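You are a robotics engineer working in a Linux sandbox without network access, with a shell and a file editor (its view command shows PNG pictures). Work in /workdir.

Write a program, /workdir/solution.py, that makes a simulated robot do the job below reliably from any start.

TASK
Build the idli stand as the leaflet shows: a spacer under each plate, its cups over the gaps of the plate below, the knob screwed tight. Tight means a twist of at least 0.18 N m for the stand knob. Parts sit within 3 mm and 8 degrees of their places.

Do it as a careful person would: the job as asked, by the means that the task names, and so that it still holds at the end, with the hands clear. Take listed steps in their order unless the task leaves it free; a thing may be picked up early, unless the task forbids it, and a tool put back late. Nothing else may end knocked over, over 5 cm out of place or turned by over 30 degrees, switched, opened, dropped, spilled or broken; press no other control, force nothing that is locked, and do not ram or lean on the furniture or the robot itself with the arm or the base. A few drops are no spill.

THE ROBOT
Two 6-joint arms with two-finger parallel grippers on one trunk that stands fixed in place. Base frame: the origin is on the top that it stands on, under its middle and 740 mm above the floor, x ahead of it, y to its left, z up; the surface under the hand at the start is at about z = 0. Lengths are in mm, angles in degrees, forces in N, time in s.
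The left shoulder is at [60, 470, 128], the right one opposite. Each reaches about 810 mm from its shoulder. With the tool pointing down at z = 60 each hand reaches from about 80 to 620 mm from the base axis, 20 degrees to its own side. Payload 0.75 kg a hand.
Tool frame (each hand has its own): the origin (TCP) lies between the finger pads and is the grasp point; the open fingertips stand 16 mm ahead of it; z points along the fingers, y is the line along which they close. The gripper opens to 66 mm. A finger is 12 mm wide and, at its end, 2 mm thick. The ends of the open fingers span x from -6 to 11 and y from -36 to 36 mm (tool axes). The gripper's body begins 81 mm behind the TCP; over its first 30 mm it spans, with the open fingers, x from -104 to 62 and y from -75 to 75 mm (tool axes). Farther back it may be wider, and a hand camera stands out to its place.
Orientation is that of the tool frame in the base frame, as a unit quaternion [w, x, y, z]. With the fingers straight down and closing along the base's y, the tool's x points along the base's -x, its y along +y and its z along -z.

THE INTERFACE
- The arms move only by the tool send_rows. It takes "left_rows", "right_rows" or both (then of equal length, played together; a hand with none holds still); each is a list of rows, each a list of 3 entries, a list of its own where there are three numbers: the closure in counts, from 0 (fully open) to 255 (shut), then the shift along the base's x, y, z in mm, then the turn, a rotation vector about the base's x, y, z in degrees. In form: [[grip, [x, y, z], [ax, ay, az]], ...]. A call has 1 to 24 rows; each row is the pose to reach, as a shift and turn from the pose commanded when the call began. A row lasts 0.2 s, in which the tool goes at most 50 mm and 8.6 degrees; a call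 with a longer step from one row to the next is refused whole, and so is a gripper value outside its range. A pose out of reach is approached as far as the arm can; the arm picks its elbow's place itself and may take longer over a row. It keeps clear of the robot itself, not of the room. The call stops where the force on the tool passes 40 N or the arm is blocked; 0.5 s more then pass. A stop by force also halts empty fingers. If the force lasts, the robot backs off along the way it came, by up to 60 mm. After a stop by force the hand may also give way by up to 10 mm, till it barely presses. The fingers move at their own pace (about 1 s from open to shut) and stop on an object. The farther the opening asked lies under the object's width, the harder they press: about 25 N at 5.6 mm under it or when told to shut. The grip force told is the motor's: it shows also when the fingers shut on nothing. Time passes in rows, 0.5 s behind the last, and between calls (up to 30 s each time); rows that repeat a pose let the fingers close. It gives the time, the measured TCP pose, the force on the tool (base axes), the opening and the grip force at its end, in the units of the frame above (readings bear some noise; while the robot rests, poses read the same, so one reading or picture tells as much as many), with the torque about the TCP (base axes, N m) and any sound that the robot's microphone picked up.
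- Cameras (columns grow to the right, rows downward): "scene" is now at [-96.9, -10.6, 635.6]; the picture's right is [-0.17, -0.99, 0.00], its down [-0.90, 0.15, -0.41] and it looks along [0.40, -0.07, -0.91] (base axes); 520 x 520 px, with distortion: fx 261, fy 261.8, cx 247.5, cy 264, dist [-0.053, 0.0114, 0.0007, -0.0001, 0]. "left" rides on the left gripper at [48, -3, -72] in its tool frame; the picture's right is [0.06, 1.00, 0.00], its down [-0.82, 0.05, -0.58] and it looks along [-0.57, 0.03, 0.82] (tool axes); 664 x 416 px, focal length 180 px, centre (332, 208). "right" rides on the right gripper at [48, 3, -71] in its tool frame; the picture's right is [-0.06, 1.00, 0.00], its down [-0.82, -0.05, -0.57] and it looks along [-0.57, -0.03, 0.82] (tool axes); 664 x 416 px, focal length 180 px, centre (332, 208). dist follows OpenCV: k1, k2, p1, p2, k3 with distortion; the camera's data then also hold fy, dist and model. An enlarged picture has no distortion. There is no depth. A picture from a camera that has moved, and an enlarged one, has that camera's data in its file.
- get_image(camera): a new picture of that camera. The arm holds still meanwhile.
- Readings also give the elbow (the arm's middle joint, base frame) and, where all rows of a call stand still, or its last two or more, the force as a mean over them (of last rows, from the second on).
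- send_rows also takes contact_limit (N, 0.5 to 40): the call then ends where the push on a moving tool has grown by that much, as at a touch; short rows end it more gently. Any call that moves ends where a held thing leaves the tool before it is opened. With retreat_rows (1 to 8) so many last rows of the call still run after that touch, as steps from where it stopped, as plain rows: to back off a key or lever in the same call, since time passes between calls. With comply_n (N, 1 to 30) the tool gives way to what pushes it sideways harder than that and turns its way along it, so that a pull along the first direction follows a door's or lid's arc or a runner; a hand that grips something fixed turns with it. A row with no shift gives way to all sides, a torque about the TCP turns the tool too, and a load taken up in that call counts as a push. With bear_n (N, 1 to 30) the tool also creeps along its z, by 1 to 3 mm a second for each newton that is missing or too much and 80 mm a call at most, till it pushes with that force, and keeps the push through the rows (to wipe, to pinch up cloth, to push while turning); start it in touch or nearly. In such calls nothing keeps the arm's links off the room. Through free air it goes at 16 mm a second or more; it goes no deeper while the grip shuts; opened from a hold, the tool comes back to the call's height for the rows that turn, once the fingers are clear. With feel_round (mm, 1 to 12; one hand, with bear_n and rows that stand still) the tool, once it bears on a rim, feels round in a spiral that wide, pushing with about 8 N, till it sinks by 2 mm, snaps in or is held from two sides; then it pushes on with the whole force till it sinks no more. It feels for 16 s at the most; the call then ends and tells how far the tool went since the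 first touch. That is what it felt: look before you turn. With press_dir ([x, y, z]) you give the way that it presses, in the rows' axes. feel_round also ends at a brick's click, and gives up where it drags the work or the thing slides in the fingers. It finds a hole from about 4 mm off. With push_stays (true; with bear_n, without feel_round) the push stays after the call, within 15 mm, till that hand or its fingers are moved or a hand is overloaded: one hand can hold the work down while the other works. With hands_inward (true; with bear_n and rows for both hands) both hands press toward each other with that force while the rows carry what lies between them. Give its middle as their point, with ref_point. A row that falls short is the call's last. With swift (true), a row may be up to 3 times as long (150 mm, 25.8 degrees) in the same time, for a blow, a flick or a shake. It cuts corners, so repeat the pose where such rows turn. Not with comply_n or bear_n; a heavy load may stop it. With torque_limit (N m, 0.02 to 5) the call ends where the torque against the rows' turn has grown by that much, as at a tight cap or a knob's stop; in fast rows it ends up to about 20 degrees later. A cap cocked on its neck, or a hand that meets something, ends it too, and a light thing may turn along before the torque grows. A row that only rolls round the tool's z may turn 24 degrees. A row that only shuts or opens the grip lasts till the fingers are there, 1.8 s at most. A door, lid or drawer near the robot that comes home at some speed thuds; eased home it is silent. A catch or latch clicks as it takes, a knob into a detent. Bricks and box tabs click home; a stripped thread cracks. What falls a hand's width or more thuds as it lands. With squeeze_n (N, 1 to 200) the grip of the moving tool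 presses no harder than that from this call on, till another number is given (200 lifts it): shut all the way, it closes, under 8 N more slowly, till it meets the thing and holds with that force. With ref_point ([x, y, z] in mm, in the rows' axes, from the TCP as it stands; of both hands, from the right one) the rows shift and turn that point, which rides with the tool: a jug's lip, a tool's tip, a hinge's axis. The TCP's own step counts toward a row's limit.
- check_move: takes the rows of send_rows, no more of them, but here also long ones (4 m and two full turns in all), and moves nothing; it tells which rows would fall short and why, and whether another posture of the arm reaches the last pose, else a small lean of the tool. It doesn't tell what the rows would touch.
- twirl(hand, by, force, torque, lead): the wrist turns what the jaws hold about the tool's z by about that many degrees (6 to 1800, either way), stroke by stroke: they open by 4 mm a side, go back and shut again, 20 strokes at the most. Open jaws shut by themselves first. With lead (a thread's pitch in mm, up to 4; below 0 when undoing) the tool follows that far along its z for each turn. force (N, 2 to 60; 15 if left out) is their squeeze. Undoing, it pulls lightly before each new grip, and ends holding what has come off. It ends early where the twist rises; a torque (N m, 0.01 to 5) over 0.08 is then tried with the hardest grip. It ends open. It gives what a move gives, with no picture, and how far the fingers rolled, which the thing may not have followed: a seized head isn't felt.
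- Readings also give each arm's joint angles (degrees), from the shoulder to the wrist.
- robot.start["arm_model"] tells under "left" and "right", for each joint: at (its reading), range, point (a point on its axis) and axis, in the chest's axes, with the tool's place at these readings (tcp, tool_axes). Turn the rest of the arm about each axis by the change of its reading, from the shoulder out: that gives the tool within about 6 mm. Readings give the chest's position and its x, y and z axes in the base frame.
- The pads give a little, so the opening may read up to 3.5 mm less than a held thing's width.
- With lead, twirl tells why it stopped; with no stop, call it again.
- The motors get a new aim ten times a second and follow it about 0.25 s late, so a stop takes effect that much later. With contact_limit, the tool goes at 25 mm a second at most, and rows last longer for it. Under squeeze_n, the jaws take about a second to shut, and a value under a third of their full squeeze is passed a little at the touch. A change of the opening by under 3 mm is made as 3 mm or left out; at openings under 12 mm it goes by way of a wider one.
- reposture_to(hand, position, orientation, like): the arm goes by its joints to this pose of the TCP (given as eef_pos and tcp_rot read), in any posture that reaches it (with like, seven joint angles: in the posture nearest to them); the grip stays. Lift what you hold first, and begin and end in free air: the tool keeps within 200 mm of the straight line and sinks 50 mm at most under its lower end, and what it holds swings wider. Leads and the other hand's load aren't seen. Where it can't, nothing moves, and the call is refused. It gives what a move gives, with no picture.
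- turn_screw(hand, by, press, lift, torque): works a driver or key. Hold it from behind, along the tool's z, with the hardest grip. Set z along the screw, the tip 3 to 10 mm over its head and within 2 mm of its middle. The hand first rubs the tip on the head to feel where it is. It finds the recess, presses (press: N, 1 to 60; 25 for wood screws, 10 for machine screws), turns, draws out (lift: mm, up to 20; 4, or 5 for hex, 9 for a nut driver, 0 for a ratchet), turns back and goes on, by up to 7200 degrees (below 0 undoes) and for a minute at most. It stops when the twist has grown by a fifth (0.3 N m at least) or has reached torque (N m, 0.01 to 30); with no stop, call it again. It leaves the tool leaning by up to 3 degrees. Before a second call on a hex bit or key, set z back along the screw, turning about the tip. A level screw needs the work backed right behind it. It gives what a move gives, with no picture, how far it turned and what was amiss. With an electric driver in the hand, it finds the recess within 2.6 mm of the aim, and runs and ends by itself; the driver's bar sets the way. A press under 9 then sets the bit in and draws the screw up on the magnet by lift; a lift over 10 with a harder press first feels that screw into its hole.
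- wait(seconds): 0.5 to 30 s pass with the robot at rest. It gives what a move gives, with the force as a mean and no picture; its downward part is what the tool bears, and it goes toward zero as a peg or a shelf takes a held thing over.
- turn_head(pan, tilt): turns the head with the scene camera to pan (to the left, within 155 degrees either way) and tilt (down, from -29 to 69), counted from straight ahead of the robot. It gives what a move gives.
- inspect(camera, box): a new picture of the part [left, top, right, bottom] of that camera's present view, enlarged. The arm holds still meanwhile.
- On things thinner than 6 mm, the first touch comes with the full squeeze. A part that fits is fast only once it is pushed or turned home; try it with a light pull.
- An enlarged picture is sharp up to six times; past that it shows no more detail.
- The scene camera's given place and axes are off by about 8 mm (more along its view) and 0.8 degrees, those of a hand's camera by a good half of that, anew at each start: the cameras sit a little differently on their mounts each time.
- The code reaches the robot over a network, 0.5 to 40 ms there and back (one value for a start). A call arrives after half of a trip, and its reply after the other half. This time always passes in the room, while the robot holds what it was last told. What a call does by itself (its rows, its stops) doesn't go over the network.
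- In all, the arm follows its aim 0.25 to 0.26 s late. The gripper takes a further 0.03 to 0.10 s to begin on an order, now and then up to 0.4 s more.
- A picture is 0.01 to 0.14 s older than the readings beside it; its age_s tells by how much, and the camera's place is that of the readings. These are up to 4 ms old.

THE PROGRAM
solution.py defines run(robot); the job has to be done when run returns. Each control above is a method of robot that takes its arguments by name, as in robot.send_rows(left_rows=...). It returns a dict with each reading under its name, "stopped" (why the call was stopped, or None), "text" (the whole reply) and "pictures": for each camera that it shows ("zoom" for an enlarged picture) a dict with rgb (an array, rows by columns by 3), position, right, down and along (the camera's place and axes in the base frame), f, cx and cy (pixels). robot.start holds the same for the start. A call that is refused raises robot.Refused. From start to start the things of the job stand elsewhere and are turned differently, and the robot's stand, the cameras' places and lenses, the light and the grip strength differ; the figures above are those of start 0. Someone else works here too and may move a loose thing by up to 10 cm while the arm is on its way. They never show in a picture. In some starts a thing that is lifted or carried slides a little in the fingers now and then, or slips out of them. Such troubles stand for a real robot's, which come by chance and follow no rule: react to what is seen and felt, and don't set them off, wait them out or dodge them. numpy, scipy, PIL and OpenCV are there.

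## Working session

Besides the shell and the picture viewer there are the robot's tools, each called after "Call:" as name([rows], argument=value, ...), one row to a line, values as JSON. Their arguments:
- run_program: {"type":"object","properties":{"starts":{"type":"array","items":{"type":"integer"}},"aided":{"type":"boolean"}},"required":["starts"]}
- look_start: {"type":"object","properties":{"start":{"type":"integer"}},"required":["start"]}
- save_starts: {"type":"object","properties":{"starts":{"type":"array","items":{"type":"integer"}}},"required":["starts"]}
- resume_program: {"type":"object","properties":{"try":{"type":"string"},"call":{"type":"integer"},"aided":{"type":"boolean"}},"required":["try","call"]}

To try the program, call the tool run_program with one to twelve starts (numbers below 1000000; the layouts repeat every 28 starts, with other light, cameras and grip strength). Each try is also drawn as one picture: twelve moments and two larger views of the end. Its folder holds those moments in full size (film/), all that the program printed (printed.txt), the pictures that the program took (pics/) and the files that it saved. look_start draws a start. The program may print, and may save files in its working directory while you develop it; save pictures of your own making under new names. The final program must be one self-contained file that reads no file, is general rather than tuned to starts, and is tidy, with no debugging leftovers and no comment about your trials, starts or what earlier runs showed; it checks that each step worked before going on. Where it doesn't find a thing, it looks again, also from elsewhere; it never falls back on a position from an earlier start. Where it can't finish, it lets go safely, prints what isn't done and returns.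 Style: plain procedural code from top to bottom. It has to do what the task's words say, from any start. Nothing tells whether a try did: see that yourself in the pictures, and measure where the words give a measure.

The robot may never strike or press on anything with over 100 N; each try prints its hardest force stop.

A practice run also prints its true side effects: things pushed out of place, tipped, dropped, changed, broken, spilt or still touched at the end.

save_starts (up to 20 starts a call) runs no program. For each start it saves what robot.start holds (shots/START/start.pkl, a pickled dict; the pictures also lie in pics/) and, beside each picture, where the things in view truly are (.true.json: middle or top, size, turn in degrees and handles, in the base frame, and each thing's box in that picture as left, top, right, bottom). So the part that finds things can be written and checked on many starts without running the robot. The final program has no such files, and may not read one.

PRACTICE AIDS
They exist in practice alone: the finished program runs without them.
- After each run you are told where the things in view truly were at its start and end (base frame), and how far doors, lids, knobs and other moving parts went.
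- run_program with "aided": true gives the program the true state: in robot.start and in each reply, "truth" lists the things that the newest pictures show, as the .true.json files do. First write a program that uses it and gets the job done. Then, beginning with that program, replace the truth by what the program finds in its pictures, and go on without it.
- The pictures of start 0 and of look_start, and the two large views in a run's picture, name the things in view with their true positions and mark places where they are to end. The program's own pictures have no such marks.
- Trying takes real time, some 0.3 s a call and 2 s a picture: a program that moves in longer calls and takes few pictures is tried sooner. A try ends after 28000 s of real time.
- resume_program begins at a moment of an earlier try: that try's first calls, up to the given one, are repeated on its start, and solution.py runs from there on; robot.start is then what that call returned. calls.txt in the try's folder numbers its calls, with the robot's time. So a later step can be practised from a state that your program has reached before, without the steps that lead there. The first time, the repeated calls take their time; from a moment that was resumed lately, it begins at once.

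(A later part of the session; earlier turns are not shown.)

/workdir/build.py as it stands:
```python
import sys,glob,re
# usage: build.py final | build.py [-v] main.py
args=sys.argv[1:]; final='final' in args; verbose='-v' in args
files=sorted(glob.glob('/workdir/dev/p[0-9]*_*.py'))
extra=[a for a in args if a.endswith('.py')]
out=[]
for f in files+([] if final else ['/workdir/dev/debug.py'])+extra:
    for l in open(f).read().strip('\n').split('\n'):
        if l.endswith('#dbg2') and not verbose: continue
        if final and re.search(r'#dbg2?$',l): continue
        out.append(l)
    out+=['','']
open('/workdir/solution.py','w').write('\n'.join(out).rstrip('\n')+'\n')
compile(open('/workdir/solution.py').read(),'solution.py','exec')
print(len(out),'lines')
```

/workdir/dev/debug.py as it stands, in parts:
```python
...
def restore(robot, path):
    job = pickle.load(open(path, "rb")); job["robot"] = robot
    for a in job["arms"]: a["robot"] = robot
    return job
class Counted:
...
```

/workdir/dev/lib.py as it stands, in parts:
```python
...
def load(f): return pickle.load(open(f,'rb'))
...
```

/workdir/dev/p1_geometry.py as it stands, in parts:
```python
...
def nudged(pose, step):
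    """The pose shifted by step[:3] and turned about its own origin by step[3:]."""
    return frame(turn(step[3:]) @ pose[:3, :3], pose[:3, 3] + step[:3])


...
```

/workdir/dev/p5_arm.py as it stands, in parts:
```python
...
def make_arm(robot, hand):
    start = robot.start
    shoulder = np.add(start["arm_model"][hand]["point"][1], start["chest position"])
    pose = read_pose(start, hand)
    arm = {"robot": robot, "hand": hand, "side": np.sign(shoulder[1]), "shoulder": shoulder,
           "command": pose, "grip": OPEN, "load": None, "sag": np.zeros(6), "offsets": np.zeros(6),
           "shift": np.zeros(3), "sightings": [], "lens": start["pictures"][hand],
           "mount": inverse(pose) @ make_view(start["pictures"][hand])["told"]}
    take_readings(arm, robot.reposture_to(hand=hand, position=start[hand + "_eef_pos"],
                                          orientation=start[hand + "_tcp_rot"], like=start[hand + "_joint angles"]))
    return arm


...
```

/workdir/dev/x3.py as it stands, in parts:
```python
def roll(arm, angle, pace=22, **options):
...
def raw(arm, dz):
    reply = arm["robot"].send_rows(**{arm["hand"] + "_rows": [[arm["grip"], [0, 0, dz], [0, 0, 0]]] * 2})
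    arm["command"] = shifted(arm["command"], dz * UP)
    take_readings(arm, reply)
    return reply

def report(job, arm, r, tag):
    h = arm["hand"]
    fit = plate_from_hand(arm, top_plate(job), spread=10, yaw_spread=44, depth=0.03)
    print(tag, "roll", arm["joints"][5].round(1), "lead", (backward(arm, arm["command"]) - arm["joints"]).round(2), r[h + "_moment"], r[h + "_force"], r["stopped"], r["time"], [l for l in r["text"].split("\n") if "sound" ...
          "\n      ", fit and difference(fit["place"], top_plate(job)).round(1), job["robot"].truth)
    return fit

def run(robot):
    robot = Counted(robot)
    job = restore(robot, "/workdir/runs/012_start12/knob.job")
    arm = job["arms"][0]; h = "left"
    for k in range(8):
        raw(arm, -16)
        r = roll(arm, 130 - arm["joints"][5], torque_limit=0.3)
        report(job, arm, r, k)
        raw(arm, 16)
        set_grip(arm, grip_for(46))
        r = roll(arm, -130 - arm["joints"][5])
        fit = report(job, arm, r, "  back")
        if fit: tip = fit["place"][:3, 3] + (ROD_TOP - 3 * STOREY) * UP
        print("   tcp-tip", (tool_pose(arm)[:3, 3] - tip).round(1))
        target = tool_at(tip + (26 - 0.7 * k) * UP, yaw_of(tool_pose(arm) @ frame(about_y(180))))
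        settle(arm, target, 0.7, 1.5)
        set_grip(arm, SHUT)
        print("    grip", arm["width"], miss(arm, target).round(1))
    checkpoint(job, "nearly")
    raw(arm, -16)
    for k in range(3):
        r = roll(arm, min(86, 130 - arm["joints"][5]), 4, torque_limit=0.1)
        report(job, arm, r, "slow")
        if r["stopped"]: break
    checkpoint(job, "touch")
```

```bash
cd /workdir && grep -v "^     k0" runs/016_start12/printed.txt | sed "s/'plate', //g; s/\.0\([],]\)/\1/g"
```

```text
0 roll 129.3 lead [-0.11  0.49  0.17  0.12  0.15  0.68] [-0.25, 0.21, 0.08] [-0.3, 0.3, 12.6] None 262.0 [] 
       [-0.1  0.9 -0.8  0.3  0.5 -0.1] [(' base', [207, 31, 79], -86, 0), (65, 49, 0), (133, -131, 0), (99, -85, 0), (' knob', [207, 31, 169], 176, 0)]
  back roll -129.4 lead [-0.09 -0.66 -0.65 -0.   -0.06 -0.35] [0.01, 0.01, -0.02] [1, 1.1, -1.1] None 267.4 [] 
       [-1.1  4.8 -0.8  0.7  0.   1.3] [(' base', [206, 35, 79], -85, 0), (65, 51, 0), (133, -129, 0), (99, -84, 0), (' knob', [206, 35, 169], 175, 0)]
   tcp-tip [ 1.  -1.6 28.7]
    grip 30.1 [-0.4  0.4  0.8 -0.1  0.1 -0. ]
1 roll 129.4 lead [-0.14 -0.22  0.11  0.23 -0.16  0.72] [-0.31, 0.24, 0.06] [-0.5, 1, 8.5] None 275.0 [] 
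       [-1.3  4.7 -0.9  0.1  0.6  1.8] [(' base', [206, 35, 79], -84, 0), (65, 51, 0), (133, -129, 0), (99, -84, 0), (' knob', [206, 35, 168], -83, 0)]
  back roll -129.3 lead [-0.01 -0.74 -1.05 -0.06  0.08 -0.37] [0, -0.02, -0.02] [0.4, 1.2, -1.4] None 280.4 [] 
       [-2.4 11.  -0.8  0.6 -0.   1.8] [(' base', [205, 41, 79], -84, 0), (65, 51, 0), (133, -129, 0), (99, -84, 0), (' knob', [205, 41, 168], -83, 0)]
   tcp-tip [-0.2 -3.4 29.3]
    grip 30.1 [ 0.1  0.1 -0.6  0.2  0.3 -0.1]
2 roll 129.3 lead [-0.08 -0.17  0.18  0.29 -0.05  0.7 ] [-0.46, 0.15, 0.07] [0.1, 1.4, 4.5] None 287.9 [] 
       [-2.9 10.4 -1.   0.3  0.6  2. ] [(' base', [205, 42, 79], -84, 0), (65, 51, 0), (133, -129, 0), (99, -83, 0), (' knob', [205, 42, 168], 19, 0)]
  back roll -129.2 lead [-0.06 -0.89 -0.65  0.07 -0.22 -0.56] [-0.01, 0.02, -0.04] [-0.1, 1.1, -1.6] None 293.5 [] 
       None [(' base', [203, 47, 79], -84, 0), (65, 52, 0), (133, -129, 0), (99, -83, 0), (' knob', [203, 47, 168], 18, 0)]
   tcp-tip [-0.9  2.9 29.2]
    grip 30.1 [ 0.9  0.4 -1.   0.4 -0.3 -0. ]
3 roll 129.6 lead [-0.84  0.35  0.42  0.03  0.63  0.33] [-0.22, 0.12, 0.1] [2.9, -2.9, 10.1] None 300.1 [] 
       [ 1.1  6.4 -0.9  0.   0.6 -3.9] [(' base', [209, 38, 79], -90, 0), (65, 46, 0), (133, -135, 0), (99, -89, 0), (' knob', [209, 38, 167], 122, 0)]
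  back roll -129.3 lead [-0.07 -0.64 -0.7  -0.05 -0.06 -0.39] [-0.01, -0.02, -0.06] [-0.8, 2.4, -0.6] None 305.6 [] 
       [-4.8 13.3 -0.9  0.6 -0.1  1.2] [(' base', [202, 44, 79], -85, 0), (65, 51, 0), (133, -130, 0), (99, -84, 0), (' knob', [202, 44, 167], 122, 0)]
   tcp-tip [ 3.5 -3.9 25.4]
    grip 30.1 [-0.2 -0.6  0.4  0.1 -0.1 -0.1]
4 roll 129.0 lead [-0.19 -0.01 -0.04  0.09 -0.03  0.58] [-0.48, 0.15, 0.06] [-0.4, 1.7, 5.9] None 312.2 [] 
       [-5.2 12.9 -0.9  0.2  0.5  1.1] [(' base', [202, 44, 79], -85, 0), (65, 51, 0), (133, -130, 0), (99, -84, 0), (' knob', [202, 44, 166], -136, 0)]
  back roll -129.2 lead [-0.17 -0.96 -0.54  0.02 -0.19 -0.53] [-0.03, 0.01, -0.05] [-0.1, 0.4, -1] None 317.8 [] 
       None [(' base', [201, 50, 79], -85, 0), (65, 51, 0), (133, -130, 0), (99, -84, 0), (' knob', [201, 50, 166], -136, 0)]
   tcp-tip [-1.4  1.9 27.2]
    grip 29.4 [ 1.2  1.6 -2.2  0.4  0.  -0. ]
5 roll 129.5 lead [-0.63  0.16  0.1  -0.09  0.63  0.41] [-0.25, 0.11, 0.08] [1.8, -1.5, 6.9] None 326.9 [] 
       [-4.5 10.3 -0.9  0.   0.6 -5.8] [(' base', [203, 42, 79], -92, 0), (65, 44, 0), (133, -137, 0), (99, -91, 0), (' knob', [203, 42, 165], -34, 0)]
  back roll -129.1 lead [-0.22 -0.69 -0.65  0.02 -0.18 -0.57] [0.02, -0.05, -0.04] [-0.4, 1.7, 0] None 332.3 [] 
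       None [(' base', [199, 47, 79], -90, 0), (65, 46, 0), (133, -134, 0), (99, -89, 0), (' knob', [199, 47, 165], -34, 0)]
   tcp-tip [ 0.8 -0.2 28.3]
    grip 30.1 [ 1.7  0.4  2.1 -0.3 -0.4  0.2]
6 roll 129.4 lead [-0.43  0.77  0.57 -0.02 -0.3   0.52] [-0.07, 0.24, 0.05] [0.3, 2.2, 15.6] None 338.8 [] 
       [-5.4 12.1 -0.8  0.1  0.6 -4. ] [(' base', [202, 44, 79], -90, 0), (65, 46, 0), (133, -135, 0), (99, -89, 0), (' knob', [202, 44, 164], 67, 0)]
  back roll -129.0 lead [-0.19 -0.39 -0.97 -0.07  0.23 -0.55] [0.01, 0, -0.01] [0.2, 1.7, 0.9] None 344.2 [] 
       None [(' base', [200, 46, 79], -88, 0), (65, 48, 0), (133, -133, 0), (99, -87, 0), (' knob', [200, 46, 164], 67, 0)]
   tcp-tip [-1.7  1.7 17.1]
    grip 30.1 [ 0.3  0.  -0.3 -0.1 -0.3 -0.3]
7 roll 129.4 lead [ 0.    0.33 -0.17  0.35 -0.22  0.56] [-0.06, 0.18, 0.07] [-1.4, 3.4, 12.1] None 350.9 [] 
       [-4.6 11.8 -0.9  0.1  0.5 -2.1] [(' base', [203, 43, 79], -88, 0), (65, 48, 0), (133, -133, 0), (99, -87, 0), (' knob', [203, 43, 163], 170, 0)]
  back roll -129.1 lead [ 0.06 -0.68 -0.66 -0.03 -0.03 -0.64] [0.02, 0.05, -0.03] [0.5, -0.4, -0.6] None 356.5 [] 
       [-4.5 14.8 -0.8  0.7  0.  -2.6] [(' base', [203, 45, 79], -89, 0), (65, 47, 0), (133, -133, 0), (99, -88, 0), (' knob', [203, 45, 163], 169, 0)]
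   tcp-tip [ 0.9 -1.6 25.6]
    grip 30.1 [-0.1 -0.1  0.7 -0.2  0.2  0.1]
CHECKPOINT nearly call 77
slow roll -43.8 lead [-0.35  0.72  0.2   0.03  0.02  0.51] [-0.34, 0.11, 0.04] [0.1, 2.9, 12.3] None 365.9 [] 
       [-3.9 14.3 -0.8  0.  -0.1 -2.3] [(' base', [203, 45, 79], -89, 0), (65, 47, 0), (133, -133, 0), (99, -88, 0), (' knob', [203, 45, 163], 84, 0)]
slow roll 42.6 lead [-0.41  0.52  0.3   0.37 -0.1   0.16] [0.02, 0.36, 0.06] [0.1, 1.2, 11.4] None 371.5 [] 
       [-4.3 13.7 -0.9 -0.2  0.1 -2.5] [(' base', [203, 45, 79], -89, 0), (65, 47, 0), (133, -133, 0), (99, -88, 0), (' knob', [203, 45, 162], -2, 0)]
slow roll 104.4 lead [0. 0. 0. 0. 0. 0.] [0.03, -0.03, -0.2] [0, -0.3, 0.7] stopped in row 17 (left hand): the torque grew by the amount asked; the commanded pose is now the measured one 376.8 [] 
       [-4.6 13.6 -1.1 -0.   0.4 -3.6] [(' base', [203, 45, 79], -89, 0), (65, 47, 0), (133, -134, 0), (99, -88, 0), (' knob', [203, 45, 162], -64, 0)]
CHECKPOINT touch call 84
```

```bash
cd /workdir && python3 - <<'E'
s=open('dev/x3.py').read()
s=s[:s.index('def run(robot)')]+'''def run(robot):
    robot = Counted(robot)
    job = restore(robot, "/workdir/runs/016_start12/touch.job")
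    arm = job["arms"][0]; h = "left"
    job["stand"] = nudged(job["stand"], np.array([-4.6, 13.6, 0, 0, 0, -3]))
    r = raw(arm, -12)
    report(job, arm, r, "press")
    for k in range(14):
        r = roll(arm, 1.5)
        report(job, arm, r, "step")
        if r[h + "_moment"][2] > 0.6: break
'''
open('dev/x4.py','w').write(s)
E
python3 build.py dev/x4.py
```

```text
1296 lines
```

Call:
resume_program(try="016_start12", call=300, aided=true)

```text
start 12: the program ran to its end; ended at 395 s after 30 calls; force stops 0; side effects: idli knob is still touched; picture: runs/017_start12/film.png
truly, at the start (base frame, mm): idli stand base middle [206.0, 31.0, 79.0], turned -86.0 degrees; spacer middle [358.0, 101.0, 8.0], turned -10.0 degrees; idli plate middle [61.0, 258.0, 13.0], turned 80.0 degrees; spacer middle [377.0, 179.0, 8.0], turned 42.0 degrees; idli plate middle [110.0, -276.0, 13.0], turned -101.0 degrees; spacer middle [318.0, 263.0, 8.0], turned 117.0 degrees; idli plate middle [429.0, -153.0, 13.0], turned -115.0 degrees; stand knob middle [234.0, 238.0, 17.0], turned -37.0 degrees; leaflet middle [513.0, 237.0, 133.0], turned -91.0 degrees
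truly, at the end (base frame, mm): idli stand base middle [203.0, 45.0, 79.0], turned -89.0 degrees; idli plate middle [203.0, 45.0, 65.0], turned 46.0 degrees; idli plate middle [203.0, 44.0, 133.0], turned -136.0 degrees; idli plate middle [203.0, 44.0, 99.0], turned -89.0 degrees; stand knob middle [203.0, 45.0, 162.0], turned -83.0 degrees; leaflet middle [513.0, 237.0, 133.0], turned -91.0 degrees
te', 133.0, -135.0, 0), ('plate', 99.0, -89.0, 0), (' knob', [203.0, 45.0, 162.0], -73.0, 0)]
     k009_plate (0.55, 9)
step roll 114.9 lead [-0.18  1.03  0.68  0.32 -0.59  1.39] [0.19, 0.05, 0.28] [-1.0, 2.0, 10.4] None 387.6 [] 
       [ 0.2 -0.  -1.2 -0.   0.4 -1.3] [(' base', [203.0, 45.0, 79.0], -89.0, 0), ('plate', 65.0, 46.0, 0), ('plate', 133.0, -135.0, 0), ('plate', 99.0, -89.0, 0), (' knob', [203.0, 45.0, 162.0], -74.0, 0)]
     k010_plate (0.54, 9)
step roll 116.7 lead [-0.21  1.04  0.65  0.39 -0.54  1.13] [0.22, 0.01, 0.31] [-0.6, 1.1, 10.2] None 388.8 [] 
       [ 0.2 -0.2 -1.2 -0.   0.4 -1.3] [(' base', [203.0, 45.0, 79.0], -89.0, 0), ('plate', 65.0, 46.0, 0), ('plate', 133.0, -135.0, 0), ('plate', 99.0, -89.0, 0), (' knob', [203.0, 45.0, 162.0], -76.0, 0)]
     k011_plate (0.51, 8)
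step roll 118.0 lead [-0.23  1.07  0.6   0.44 -0.49  1.33] [0.23, 0.08, 0.34] [-1.2, 1.8, 10.2] None 390.0 [] 
       [ 0.2 -0.1 -1.3 -0.1  0.5 -1.3] [(' base', [203.0, 45.0, 79.0], -89.0, 0), ('plate', 65.0, 46.0, 0), ('plate', 133.0, -135.0, 0), ('plate', 99.0, -89.0, 0), (' knob', [203.0, 45.0, 162.0], -77.0, 0)]
     k012_plate (0.49, 7)
step roll 119.6 lead [-0.24  1.02  0.68  0.47 -0.6   1.21] [0.21, 0.08, 0.34] [-1.5, 1.6, 10.1] None 391.2 [] 
       [ 0.1 -0.1 -1.2  0.1  0.4 -1.4] [(' base', [203.0, 45.0, 79.0], -89.0, 0), ('plate', 65.0, 46.0, 0), ('plate', 133.0, -135.0, 0), ('plate', 99.0, -89.0, 0), (' knob', [203.0, 45.0, 162.0], -79.0, 0)]
     k013_plate (0.48, 7)
step roll 121.0 lead [-0.33  1.    0.71  0.63 -0.63  1.32] [0.25, 0.04, 0.36] [-0.9, 2.1, 9.8] None 392.6 [] 
       [ 0.1 -0.1 -1.3  0.1  0.5 -1.5] [(' base', [203.0, 45.0, 79.0], -89.0, 0), ('plate', 65.0, 46.0, 0), ('plate', 133.0, -135.0, 0), ('plate', 99.0, -89.0, 0), (' knob', [203.0, 45.0, 162.0], -80.0, 0)]
     k014_plate (0.49, 7)
step roll 122.4 lead [-0.31  1.03  0.67  0.58 -0.54  1.35] [0.32, 0.14, 0.42] [-1.3, 0.7, 12.2] None 393.9 [] 
       [ 0.3 -0.2 -1.2  0.1  0.5 -1.8] [(' base', [203.0, 45.0, 79.0], -89.0, 0), ('plate', 65.0, 46.0, 0), ('plate', 133.0, -136.0, 0), ('plate', 99.0, -89.0, 0), (' knob', [203.0, 45.0, 162.0], -82.0, 0)]
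     k015_plate (0.53, 8)
step roll 124.1 lead [-0.34  1.05  0.64  0.65 -0.5   1.19] [0.35, 0.05, 0.4] [-0.9, 1.1, 10.2] None 395.2 [] 
       [ 0.2 -0.3 -1.2  0.   0.5 -1.8] [(' base', [203.0, 45.0, 79.0], -89.0, 0), ('plate', 65.0, 46.0, 0), ('plate', 133.0, -136.0, 0), ('plate', 99.0, -89.0, 0), (' knob', [203.0, 45.0, 162.0], -83.0, 0)]
```

```bash
cd /workdir && tail -3 runs/016_start12/calls.txt; grep -v "^     k0" runs/017_start12/printed.txt | sed "s/'plate', //g; s/\.0\([],]\)/\1/g"
```

```text
298 371.5 s inspect
299 376.8 s send_rows
300 376.8 s inspect
press roll 103.9 lead [-0.03  1.01  0.71  0.05 -0.67  0.37] [0.5, 0.08, -0.11] [-0.5, 2.4, 11.8] None 377.7 [] 
       [ 0.   0.1 -1.3 -0.1  0.4 -0.5] [(' base', [203, 45, 79], -89, 0), (65, 47, 0), (133, -134, 0), (99, -88, 0), (' knob', [203, 45, 162], -64, 0)]
step roll 104.3 lead [ 0.01  1.04  0.66 -0.05 -0.61  1.47] [0.47, 0.08, 0.2] [-0.4, 3, 13.1] None 379.0 [] 
       [ 0.1  0.1 -1.2 -0.1  0.4 -0.6] [(' base', [203, 45, 79], -89, 0), (65, 47, 0), (133, -134, 0), (99, -88, 0), (' knob', [203, 45, 162], -64, 0)]
step roll 105.8 lead [-0.05  0.96  0.78  0.09 -0.76  1.51] [0.2, 0.06, 0.18] [-0.7, 2.5, 10.2] None 380.2 [] 
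       [-0.   0.1 -1.2  0.   0.4 -0.6] [(' base', [203, 45, 79], -89, 0), (65, 47, 0), (133, -134, 0), (99, -89, 0), (' knob', [203, 45, 162], -65, 0)]
step roll 107.1 lead [-0.03  1.    0.72  0.04 -0.67  1.65] [0.14, 0.01, 0.15] [-0.9, 3.1, 8.8] None 381.4 [] 
       [ 0.1  0.1 -1.2 -0.   0.4 -0.7] [(' base', [203, 45, 79], -89, 0), (65, 47, 0), (133, -135, 0), (99, -89, 0), (' knob', [203, 45, 162], -67, 0)]
step roll 109.1 lead [-0.12  1.    0.72  0.23 -0.67  1.21] [0.12, 0.05, 0.26] [-1.5, 3.4, 9.6] None 382.6 [] 
       [ 0.  -0.  -1.2  0.   0.5 -0.8] [(' base', [203, 45, 79], -89, 0), (65, 47, 0), (133, -135, 0), (99, -89, 0), (' knob', [203, 45, 162], -69, 0)]
step roll 110.4 lead [-0.09  1.05  0.64  0.17 -0.57  1.37] [0.13, -0.01, 0.21] [-1.4, 2, 8.5] None 383.9 [] 
       [ 0.1 -0.  -1.2 -0.1  0.4 -0.9] [(' base', [203, 45, 79], -89, 0), (65, 47, 0), (133, -135, 0), (99, -89, 0), (' knob', [203, 45, 162], -70, 0)]
step roll 111.7 lead [-0.11  0.99  0.74  0.19 -0.69  1.58] [0.16, 0.03, 0.21] [-1.3, 2.4, 10.8] None 385.1 [] 
       [ 0.1  0.  -1.2  0.   0.4 -0.9] [(' base', [203, 45, 79], -89, 0), (65, 47, 0), (133, -135, 0), (99, -89, 0), (' knob', [203, 45, 162], -71, 0)]
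step roll 113.5 lead [-0.14  1.    0.73  0.26 -0.64  1.32] [0.19, 0.06, 0.27] [-0.5, 2, 10.7] None 386.3 [] 
       [ 0.1 -0.1 -1.2  0.   0.3 -1.1] [(' base', [203, 45, 79], -89, 0), (65, 47, 0), (133, -135, 0), (99, -89, 0), (' knob', [203, 45, 162], -73, 0)]
step roll 114.9 lead [-0.18  1.03  0.68  0.32 -0.59  1.39] [0.19, 0.05, 0.28] [-1, 2, 10.4] None 387.6 [] 
       [ 0.2 -0.  -1.2 -0.   0.4 -1.3] [(' base', [203, 45, 79], -89, 0), (65, 46, 0), (133, -135, 0), (99, -89, 0), (' knob', [203, 45, 162], -74, 0)]
step roll 116.7 lead [-0.21  1.04  0.65  0.39 -0.54  1.13] [0.22, 0.01, 0.31] [-0.6, 1.1, 10.2] None 388.8 [] 
       [ 0.2 -0.2 -1.2 -0.   0.4 -1.3] [(' base', [203, 45, 79], -89, 0), (65, 46, 0), (133, -135, 0), (99, -89, 0), (' knob', [203, 45, 162], -76, 0)]
step roll 118.0 lead [-0.23  1.07  0.6   0.44 -0.49  1.33] [0.23, 0.08, 0.34] [-1.2, 1.8, 10.2] None 390.0 [] 
       [ 0.2 -0.1 -1.3 -0.1  0.5 -1.3] [(' base', [203, 45, 79], -89, 0), (65, 46, 0), (133, -135, 0), (99, -89, 0), (' knob', [203, 45, 162], -77, 0)]
step roll 119.6 lead [-0.24  1.02  0.68  0.47 -0.6   1.21] [0.21, 0.08, 0.34] [-1.5, 1.6, 10.1] None 391.2 [] 
       [ 0.1 -0.1 -1.2  0.1  0.4 -1.4] [(' base', [203, 45, 79], -89, 0), (65, 46, 0), (133, -135, 0), (99, -89, 0), (' knob', [203, 45, 162], -79, 0)]
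step roll 121.0 lead [-0.33  1.    0.71  0.63 -0.63  1.32] [0.25, 0.04, 0.36] [-0.9, 2.1, 9.8] None 392.6 [] 
       [ 0.1 -0.1 -1.3  0.1  0.5 -1.5] [(' base', [203, 45, 79], -89, 0), (65, 46, 0), (133, -135, 0), (99, -89, 0), (' knob', [203, 45, 162], -80, 0)]
step roll 122.4 lead [-0.31  1.03  0.67  0.58 -0.54  1.35] [0.32, 0.14, 0.42] [-1.3, 0.7, 12.2] None 393.9 [] 
       [ 0.3 -0.2 -1.2  0.1  0.5 -1.8] [(' base', [203, 45, 79], -89, 0), (65, 46, 0), (133, -136, 0), (99, -89, 0), (' knob', [203, 45, 162], -82, 0)]
step roll 124.1 lead [-0.34  1.05  0.64  0.65 -0.5   1.19] [0.35, 0.05, 0.4] [-0.9, 1.1, 10.2] None 395.2 [] 
       [ 0.2 -0.3 -1.2  0.   0.5 -1.8] [(' base', [203, 45, 79], -89, 0), (65, 46, 0), (133, -136, 0), (99, -89, 0), (' knob', [203, 45, 162], -83, 0)]
```

```bash
cd /workdir && python3 - <<'E'
import pickle
s=pickle.load(open('shots/12/start.pkl','rb'))
for h in ('left','right'): print(h, s['arm_model'][h]['range'])
s=open('dev/x3.py').read()
s=s[:s.index('def run(robot)')]+'''def run(robot):
    robot = Counted(robot)
    job = restore(robot, "/workdir/runs/016_start12/touch.job")
    arm = job["arms"][0]; h = "left"
    job["stand"] = nudged(job["stand"], np.array([-4.6, 13.6, 0, 0, 0, -3]))
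    r = raw(arm, -20)
    for k in range(11):
        r = roll(arm, 6)
        report(job, arm, r, "step")
        print(r["text"][:120].replace("\\n", " | "))
'''
open('dev/x4.py','w').write(s)
E
python3 build.py dev/x4.py
```

```text
left [[-175.0, 175.0], [-104.0, 70.0], [0.0, 0.0], [2.0, 178.0], [-175.0, 175.0], [-105.0, 126.0], [-175.0, 175.0]]
right [[-175.0, 175.0], [-104.0, 70.0], [0.0, 0.0], [2.0, 178.0], [-175.0, 175.0], [-105.0, 126.0], [-175.0, 175.0]]
1295 lines
```

Call:
resume_program(try="016_start12", call=300, aided=true)

```text
start 12: the program ran to its end; ended at 392 s after 23 calls; force stops 0; side effects: idli knob is still touched; picture: runs/018_start12/film.png
truly, at the start (base frame, mm): idli stand base middle [206.0, 31.0, 79.0], turned -86.0 degrees; spacer middle [358.0, 101.0, 8.0], turned -10.0 degrees; idli plate middle [61.0, 258.0, 13.0], turned 80.0 degrees; spacer middle [377.0, 179.0, 8.0], turned 42.0 degrees; idli plate middle [110.0, -276.0, 13.0], turned -101.0 degrees; spacer middle [318.0, 263.0, 8.0], turned 117.0 degrees; idli plate middle [429.0, -153.0, 13.0], turned -115.0 degrees; stand knob middle [234.0, 238.0, 17.0], turned -37.0 degrees; leaflet middle [513.0, 237.0, 133.0], turned -91.0 degrees
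truly, at the end (base frame, mm): idli stand base middle [203.0, 41.0, 79.0], turned -114.0 degrees; idli plate middle [203.0, 41.0, 65.0], turned 21.0 degrees; idli plate middle [203.0, 41.0, 133.0], turned -161.0 degrees; idli plate middle [203.0, 41.0, 99.0], turned -114.0 degrees; stand knob middle [203.0, 41.0, 162.0], turned -119.0 degrees; leaflet middle [513.0, 237.0, 133.0], turned -91.0 degrees
pos: [201.4, 35.1, 173.5] | left_tcp_rot: [0.034, 0.96, -0.275, 0.042] | left_force: [-0.9, 1.5, 14.7] | 
     k007_plate (0.46, 7)
step roll 144.8 lead [-0.43  1.74  0.96  0.91 -0.32  1.41] [0.03, 0.04, 0.51] [-0.5, 2.1, 14.6] None 386.8 [] 
       [ 0.8 -2.2 -1.   0.1  0.4 -8.6] [(' base', [203.0, 43.0, 79.0], -96.0, 0), ('plate', 65.0, 39.0, 0), ('plate', 133.0, -142.0, 0), ('plate', 99.0, -96.0, 0), (' knob', [203.0, 43.0, 162.0], -98.0, 0)]
time: 386.8 | left_eef_pos: [201.3, 34.9, 173.2] | left_tcp_rot: [0.032, 0.944, -0.324, 0.043] | left_force: [-0.5, 2.1, 14.6]
     k008_plate (0.46, 7)
step roll 150.8 lead [-0.5   1.6   1.14  1.17 -0.53  1.46] [0.01, 0.05, 0.55] [-1.0, 2.1, 14.4] None 388.2 [] 
       [  0.3  -2.3  -0.9   0.2   0.7 -11.5] [(' base', [203.0, 43.0, 79.0], -99.0, 0), ('plate', 65.0, 36.0, 0), ('plate', 133.0, -145.0, 0), ('plate', 99.0, -99.0, 0), (' knob', [203.0, 43.0, 162.0], -103.0, 0)]
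time: 388.2 | left_eef_pos: [201.0, 34.7, 173.0] | left_tcp_rot: [0.03, 0.927, -0.372, 0.042] | left_force: [-1.0, 2.1, 14.4] | 
     k009_plate (0.42, 6)
step roll 156.6 lead [-0.57  1.28  1.55  1.24 -0.8   1.62] [-0.08, 0.15, 0.54] [-0.2, 0.4, 14.8] None 389.6 [] 
       [  0.9  -3.2  -1.2   0.2   0.6 -16.1] [(' base', [204.0, 42.0, 79.0], -103.0, 0), ('plate', 65.0, 32.0, 0), ('plate', 133.0, -150.0, 0), ('plate', 99.0, -104.0, 0), (' knob', [204.0, 42.0, 162.0], -108.0, 0)]
time: 389.6 | left_eef_pos: [201.6, 33.9, 172.6] | left_tcp_rot: [0.027, 0.907, -0.418, 0.042] | left_force: [-0.2, 0.4, 14.8]
     k010_plate (0.42, 6)
step roll 162.9 lead [-0.6   1.31  1.48  1.47 -0.6   1.3 ] [-0.04, 0.16, 0.53] [-0.1, 0.6, 15.4] None 391.0 [] 
       [  0.4  -3.9  -1.1   0.2   0.8 -21.6] [(' base', [203.0, 41.0, 79.0], -109.0, 0), ('plate', 65.0, 26.0, 0), ('plate', 133.0, -156.0, 0), ('plate', 99.0, -109.0, 0), (' knob', [203.0, 41.0, 162.0], -114.0, 0)]
time: 391.0 | left_eef_pos: [201.2, 33.4, 172.5] | left_tcp_rot: [0.027, 0.883, -0.467, 0.043] | left_force: [-0.1, 0.6, 15.4]
     k011_plate (0.42, 6)
step roll 168.9 lead [-0.6   1.2   1.65  1.59 -0.92  1.31] [-0.13, 0.16, 0.51] [-1.1, 0.6, 14.1] None 392.4 [] 
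       [ -0.3  -3.6  -1.1   0.3   0.5 -26.9] [(' base', [203.0, 41.0, 79.0], -114.0, 0), ('plate', 65.0, 21.0, 0), ('plate', 133.0, -161.0, 0), ('plate', 99.0, -114.0, 0), (' knob', [203.0, 41.0, 162.0], -119.0, 0)]
time: 392.4 | left_eef_pos: [200.7, 33.6, 172.5] | left_tcp_rot: [0.024, 0.857, -0.512, 0.042] | left_force: [-1.1, 0.6, 14.1]
```

```bash
cd /workdir && grep -v "^     k0" runs/018_start12/printed.txt | sed "s/'plate', //g; s/\.0\([],]\)/\1/g" | cut -c1-170
```

```text
step roll 108.8 lead [-0.07  1.8   1.04  0.1  -1.03  1.46] [0.56, 0.13, 0.24] [-2.8, 5.2, 17.9] None 378.8 [] 
       [ 0.1  0.2 -1.1  0.   0.4 -0.6] [(' base', [203, 45, 79], -89, 0), (65, 47, 0), (133, -134, 0), (99, -89, 0), (' knob', [203, 45, 162], -68, 0)]
time: 378.8 | left_eef_pos: [200.6, 36.9, 174] | left_tcp_rot: [0.037, 0.998, -0.02, 0.036] | left_force: [-2.8, 5.2, 17.9] | 
step roll 114.6 lead [-0.16  1.92  0.83  0.27 -0.78  1.61] [0.23, 0.04, 0.28] [-1.5, 6, 16.7] None 380.1 [] 
       [ 0.2  0.3 -1.2 -0.   0.4 -0.7] [(' base', [203, 45, 79], -89, 0), (65, 47, 0), (133, -135, 0), (99, -89, 0), (' knob', [203, 45, 162], -74, 0)]
time: 380.1 | left_eef_pos: [200.7, 37, 173.9] | left_tcp_rot: [0.037, 0.996, -0.07, 0.037] | left_force: [-1.5, 6, 16.7] | 
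step roll 121.0 lead [-0.26  1.91  0.85  0.44 -0.71  1.27] [0.26, 0.09, 0.39] [-1.9, 3.8, 18] None 381.4 [] 
       [ 0.4  0.  -1.2  0.1  0.5 -1.1] [(' base', [203, 45, 79], -89, 0), (65, 46, 0), (133, -135, 0), (99, -89, 0), (' knob', [203, 45, 162], -80, 0)]
time: 381.4 | left_eef_pos: [201, 36.8, 173.9] | left_tcp_rot: [0.036, 0.991, -0.124, 0.038] | left_force: [-1.9, 3.8, 18]
step roll 126.9 lead [-0.35  1.93  0.79  0.68 -0.4   1.34] [0.2, 0.11, 0.38] [-1.1, 3.4, 17] None 382.8 [] 
       [ 0.4 -0.9 -1.2 -0.   0.5 -2.4] [(' base', [203, 44, 79], -90, 0), (65, 45, 0), (133, -136, 0), (99, -90, 0), (' knob', [203, 44, 162], -86, 0)]
time: 382.8 | left_eef_pos: [201.1, 36, 173.8] | left_tcp_rot: [0.037, 0.983, -0.174, 0.039] | left_force: [-1.1, 3.4, 17]
step roll 132.4 lead [-0.31  1.87  0.85  0.59 -0.49  1.78] [0.08, 0.04, 0.41] [-1.5, 4.1, 14.9] None 384.1 [] 
       [ 0.4 -0.8 -1.1  0.2  0.4 -2.6] [(' base', [203, 44, 79], -90, 0), (65, 45, 0), (133, -136, 0), (99, -90, 0), (' knob', [203, 44, 162], -90, 0)]
time: 384.1 | left_eef_pos: [201.1, 36, 173.6] | left_tcp_rot: [0.034, 0.974, -0.222, 0.041] | left_force: [-1.5, 4.1, 14.9]
step roll 138.9 lead [-0.41  1.79  0.93  0.83 -0.32  1.36] [0.04, -0.01, 0.44] [-0.9, 1.5, 14.7] None 385.5 [] 
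       [ 0.7 -1.8 -1.   0.1  0.5 -6.9] [(' base', [203, 43, 79], -94, 0), (65, 41, 0), (133, -141, 0), (99, -95, 0), (' knob', [203, 43, 162], -94, 0)]
time: 385.5 | left_eef_pos: [201.4, 35.1, 173.5] | left_tcp_rot: [0.034, 0.96, -0.275, 0.042] | left_force: [-0.9, 1.5, 14.7] | 
step roll 144.8 lead [-0.43  1.74  0.96  0.91 -0.32  1.41] [0.03, 0.04, 0.51] [-0.5, 2.1, 14.6] None 386.8 [] 
       [ 0.8 -2.2 -1.   0.1  0.4 -8.6] [(' base', [203, 43, 79], -96, 0), (65, 39, 0), (133, -142, 0), (99, -96, 0), (' knob', [203, 43, 162], -98, 0)]
time: 386.8 | left_eef_pos: [201.3, 34.9, 173.2] | left_tcp_rot: [0.032, 0.944, -0.324, 0.043] | left_force: [-0.5, 2.1, 14.6]
step roll 150.8 lead [-0.5   1.6   1.14  1.17 -0.53  1.46] [0.01, 0.05, 0.55] [-1, 2.1, 14.4] None 388.2 [] 
       [  0.3  -2.3  -0.9   0.2   0.7 -11.5] [(' base', [203, 43, 79], -99, 0), (65, 36, 0), (133, -145, 0), (99, -99, 0), (' knob', [203, 43, 162], -103, 0)]
time: 388.2 | left_eef_pos: [201, 34.7, 173] | left_tcp_rot: [0.03, 0.927, -0.372, 0.042] | left_force: [-1, 2.1, 14.4] | 
step roll 156.6 lead [-0.57  1.28  1.55  1.24 -0.8   1.62] [-0.08, 0.15, 0.54] [-0.2, 0.4, 14.8] None 389.6 [] 
       [  0.9  -3.2  -1.2   0.2   0.6 -16.1] [(' base', [204, 42, 79], -103, 0), (65, 32, 0), (133, -150, 0), (99, -104, 0), (' knob', [204, 42, 162], -108, 0)]
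time: 389.6 | left_eef_pos: [201.6, 33.9, 172.6] | left_tcp_rot: [0.027, 0.907, -0.418, 0.042] | left_force: [-0.2, 0.4, 14.8]
step roll 162.9 lead [-0.6   1.31  1.48  1.47 -0.6   1.3 ] [-0.04, 0.16, 0.53] [-0.1, 0.6, 15.4] None 391.0 [] 
       [  0.4  -3.9  -1.1   0.2   0.8 -21.6] [(' base', [203, 41, 79], -109, 0), (65, 26, 0), (133, -156, 0), (99, -109, 0), (' knob', [203, 41, 162], -114, 0)]
time: 391.0 | left_eef_pos: [201.2, 33.4, 172.5] | left_tcp_rot: [0.027, 0.883, -0.467, 0.043] | left_force: [-0.1, 0.6, 15.4]
step roll 168.9 lead [-0.6   1.2   1.65  1.59 -0.92  1.31] [-0.13, 0.16, 0.51] [-1.1, 0.6, 14.1] None 392.4 [] 
       [ -0.3  -3.6  -1.1   0.3   0.5 -26.9] [(' base', [203, 41, 79], -114, 0), (65, 21, 0), (133, -161, 0), (99, -114, 0), (' knob', [203, 41, 162], -119, 0)]
time: 392.4 | left_eef_pos: [200.7, 33.6, 172.5] | left_tcp_rot: [0.024, 0.857, -0.512, 0.042] | left_force: [-1.1, 0.6, 14.1]
```

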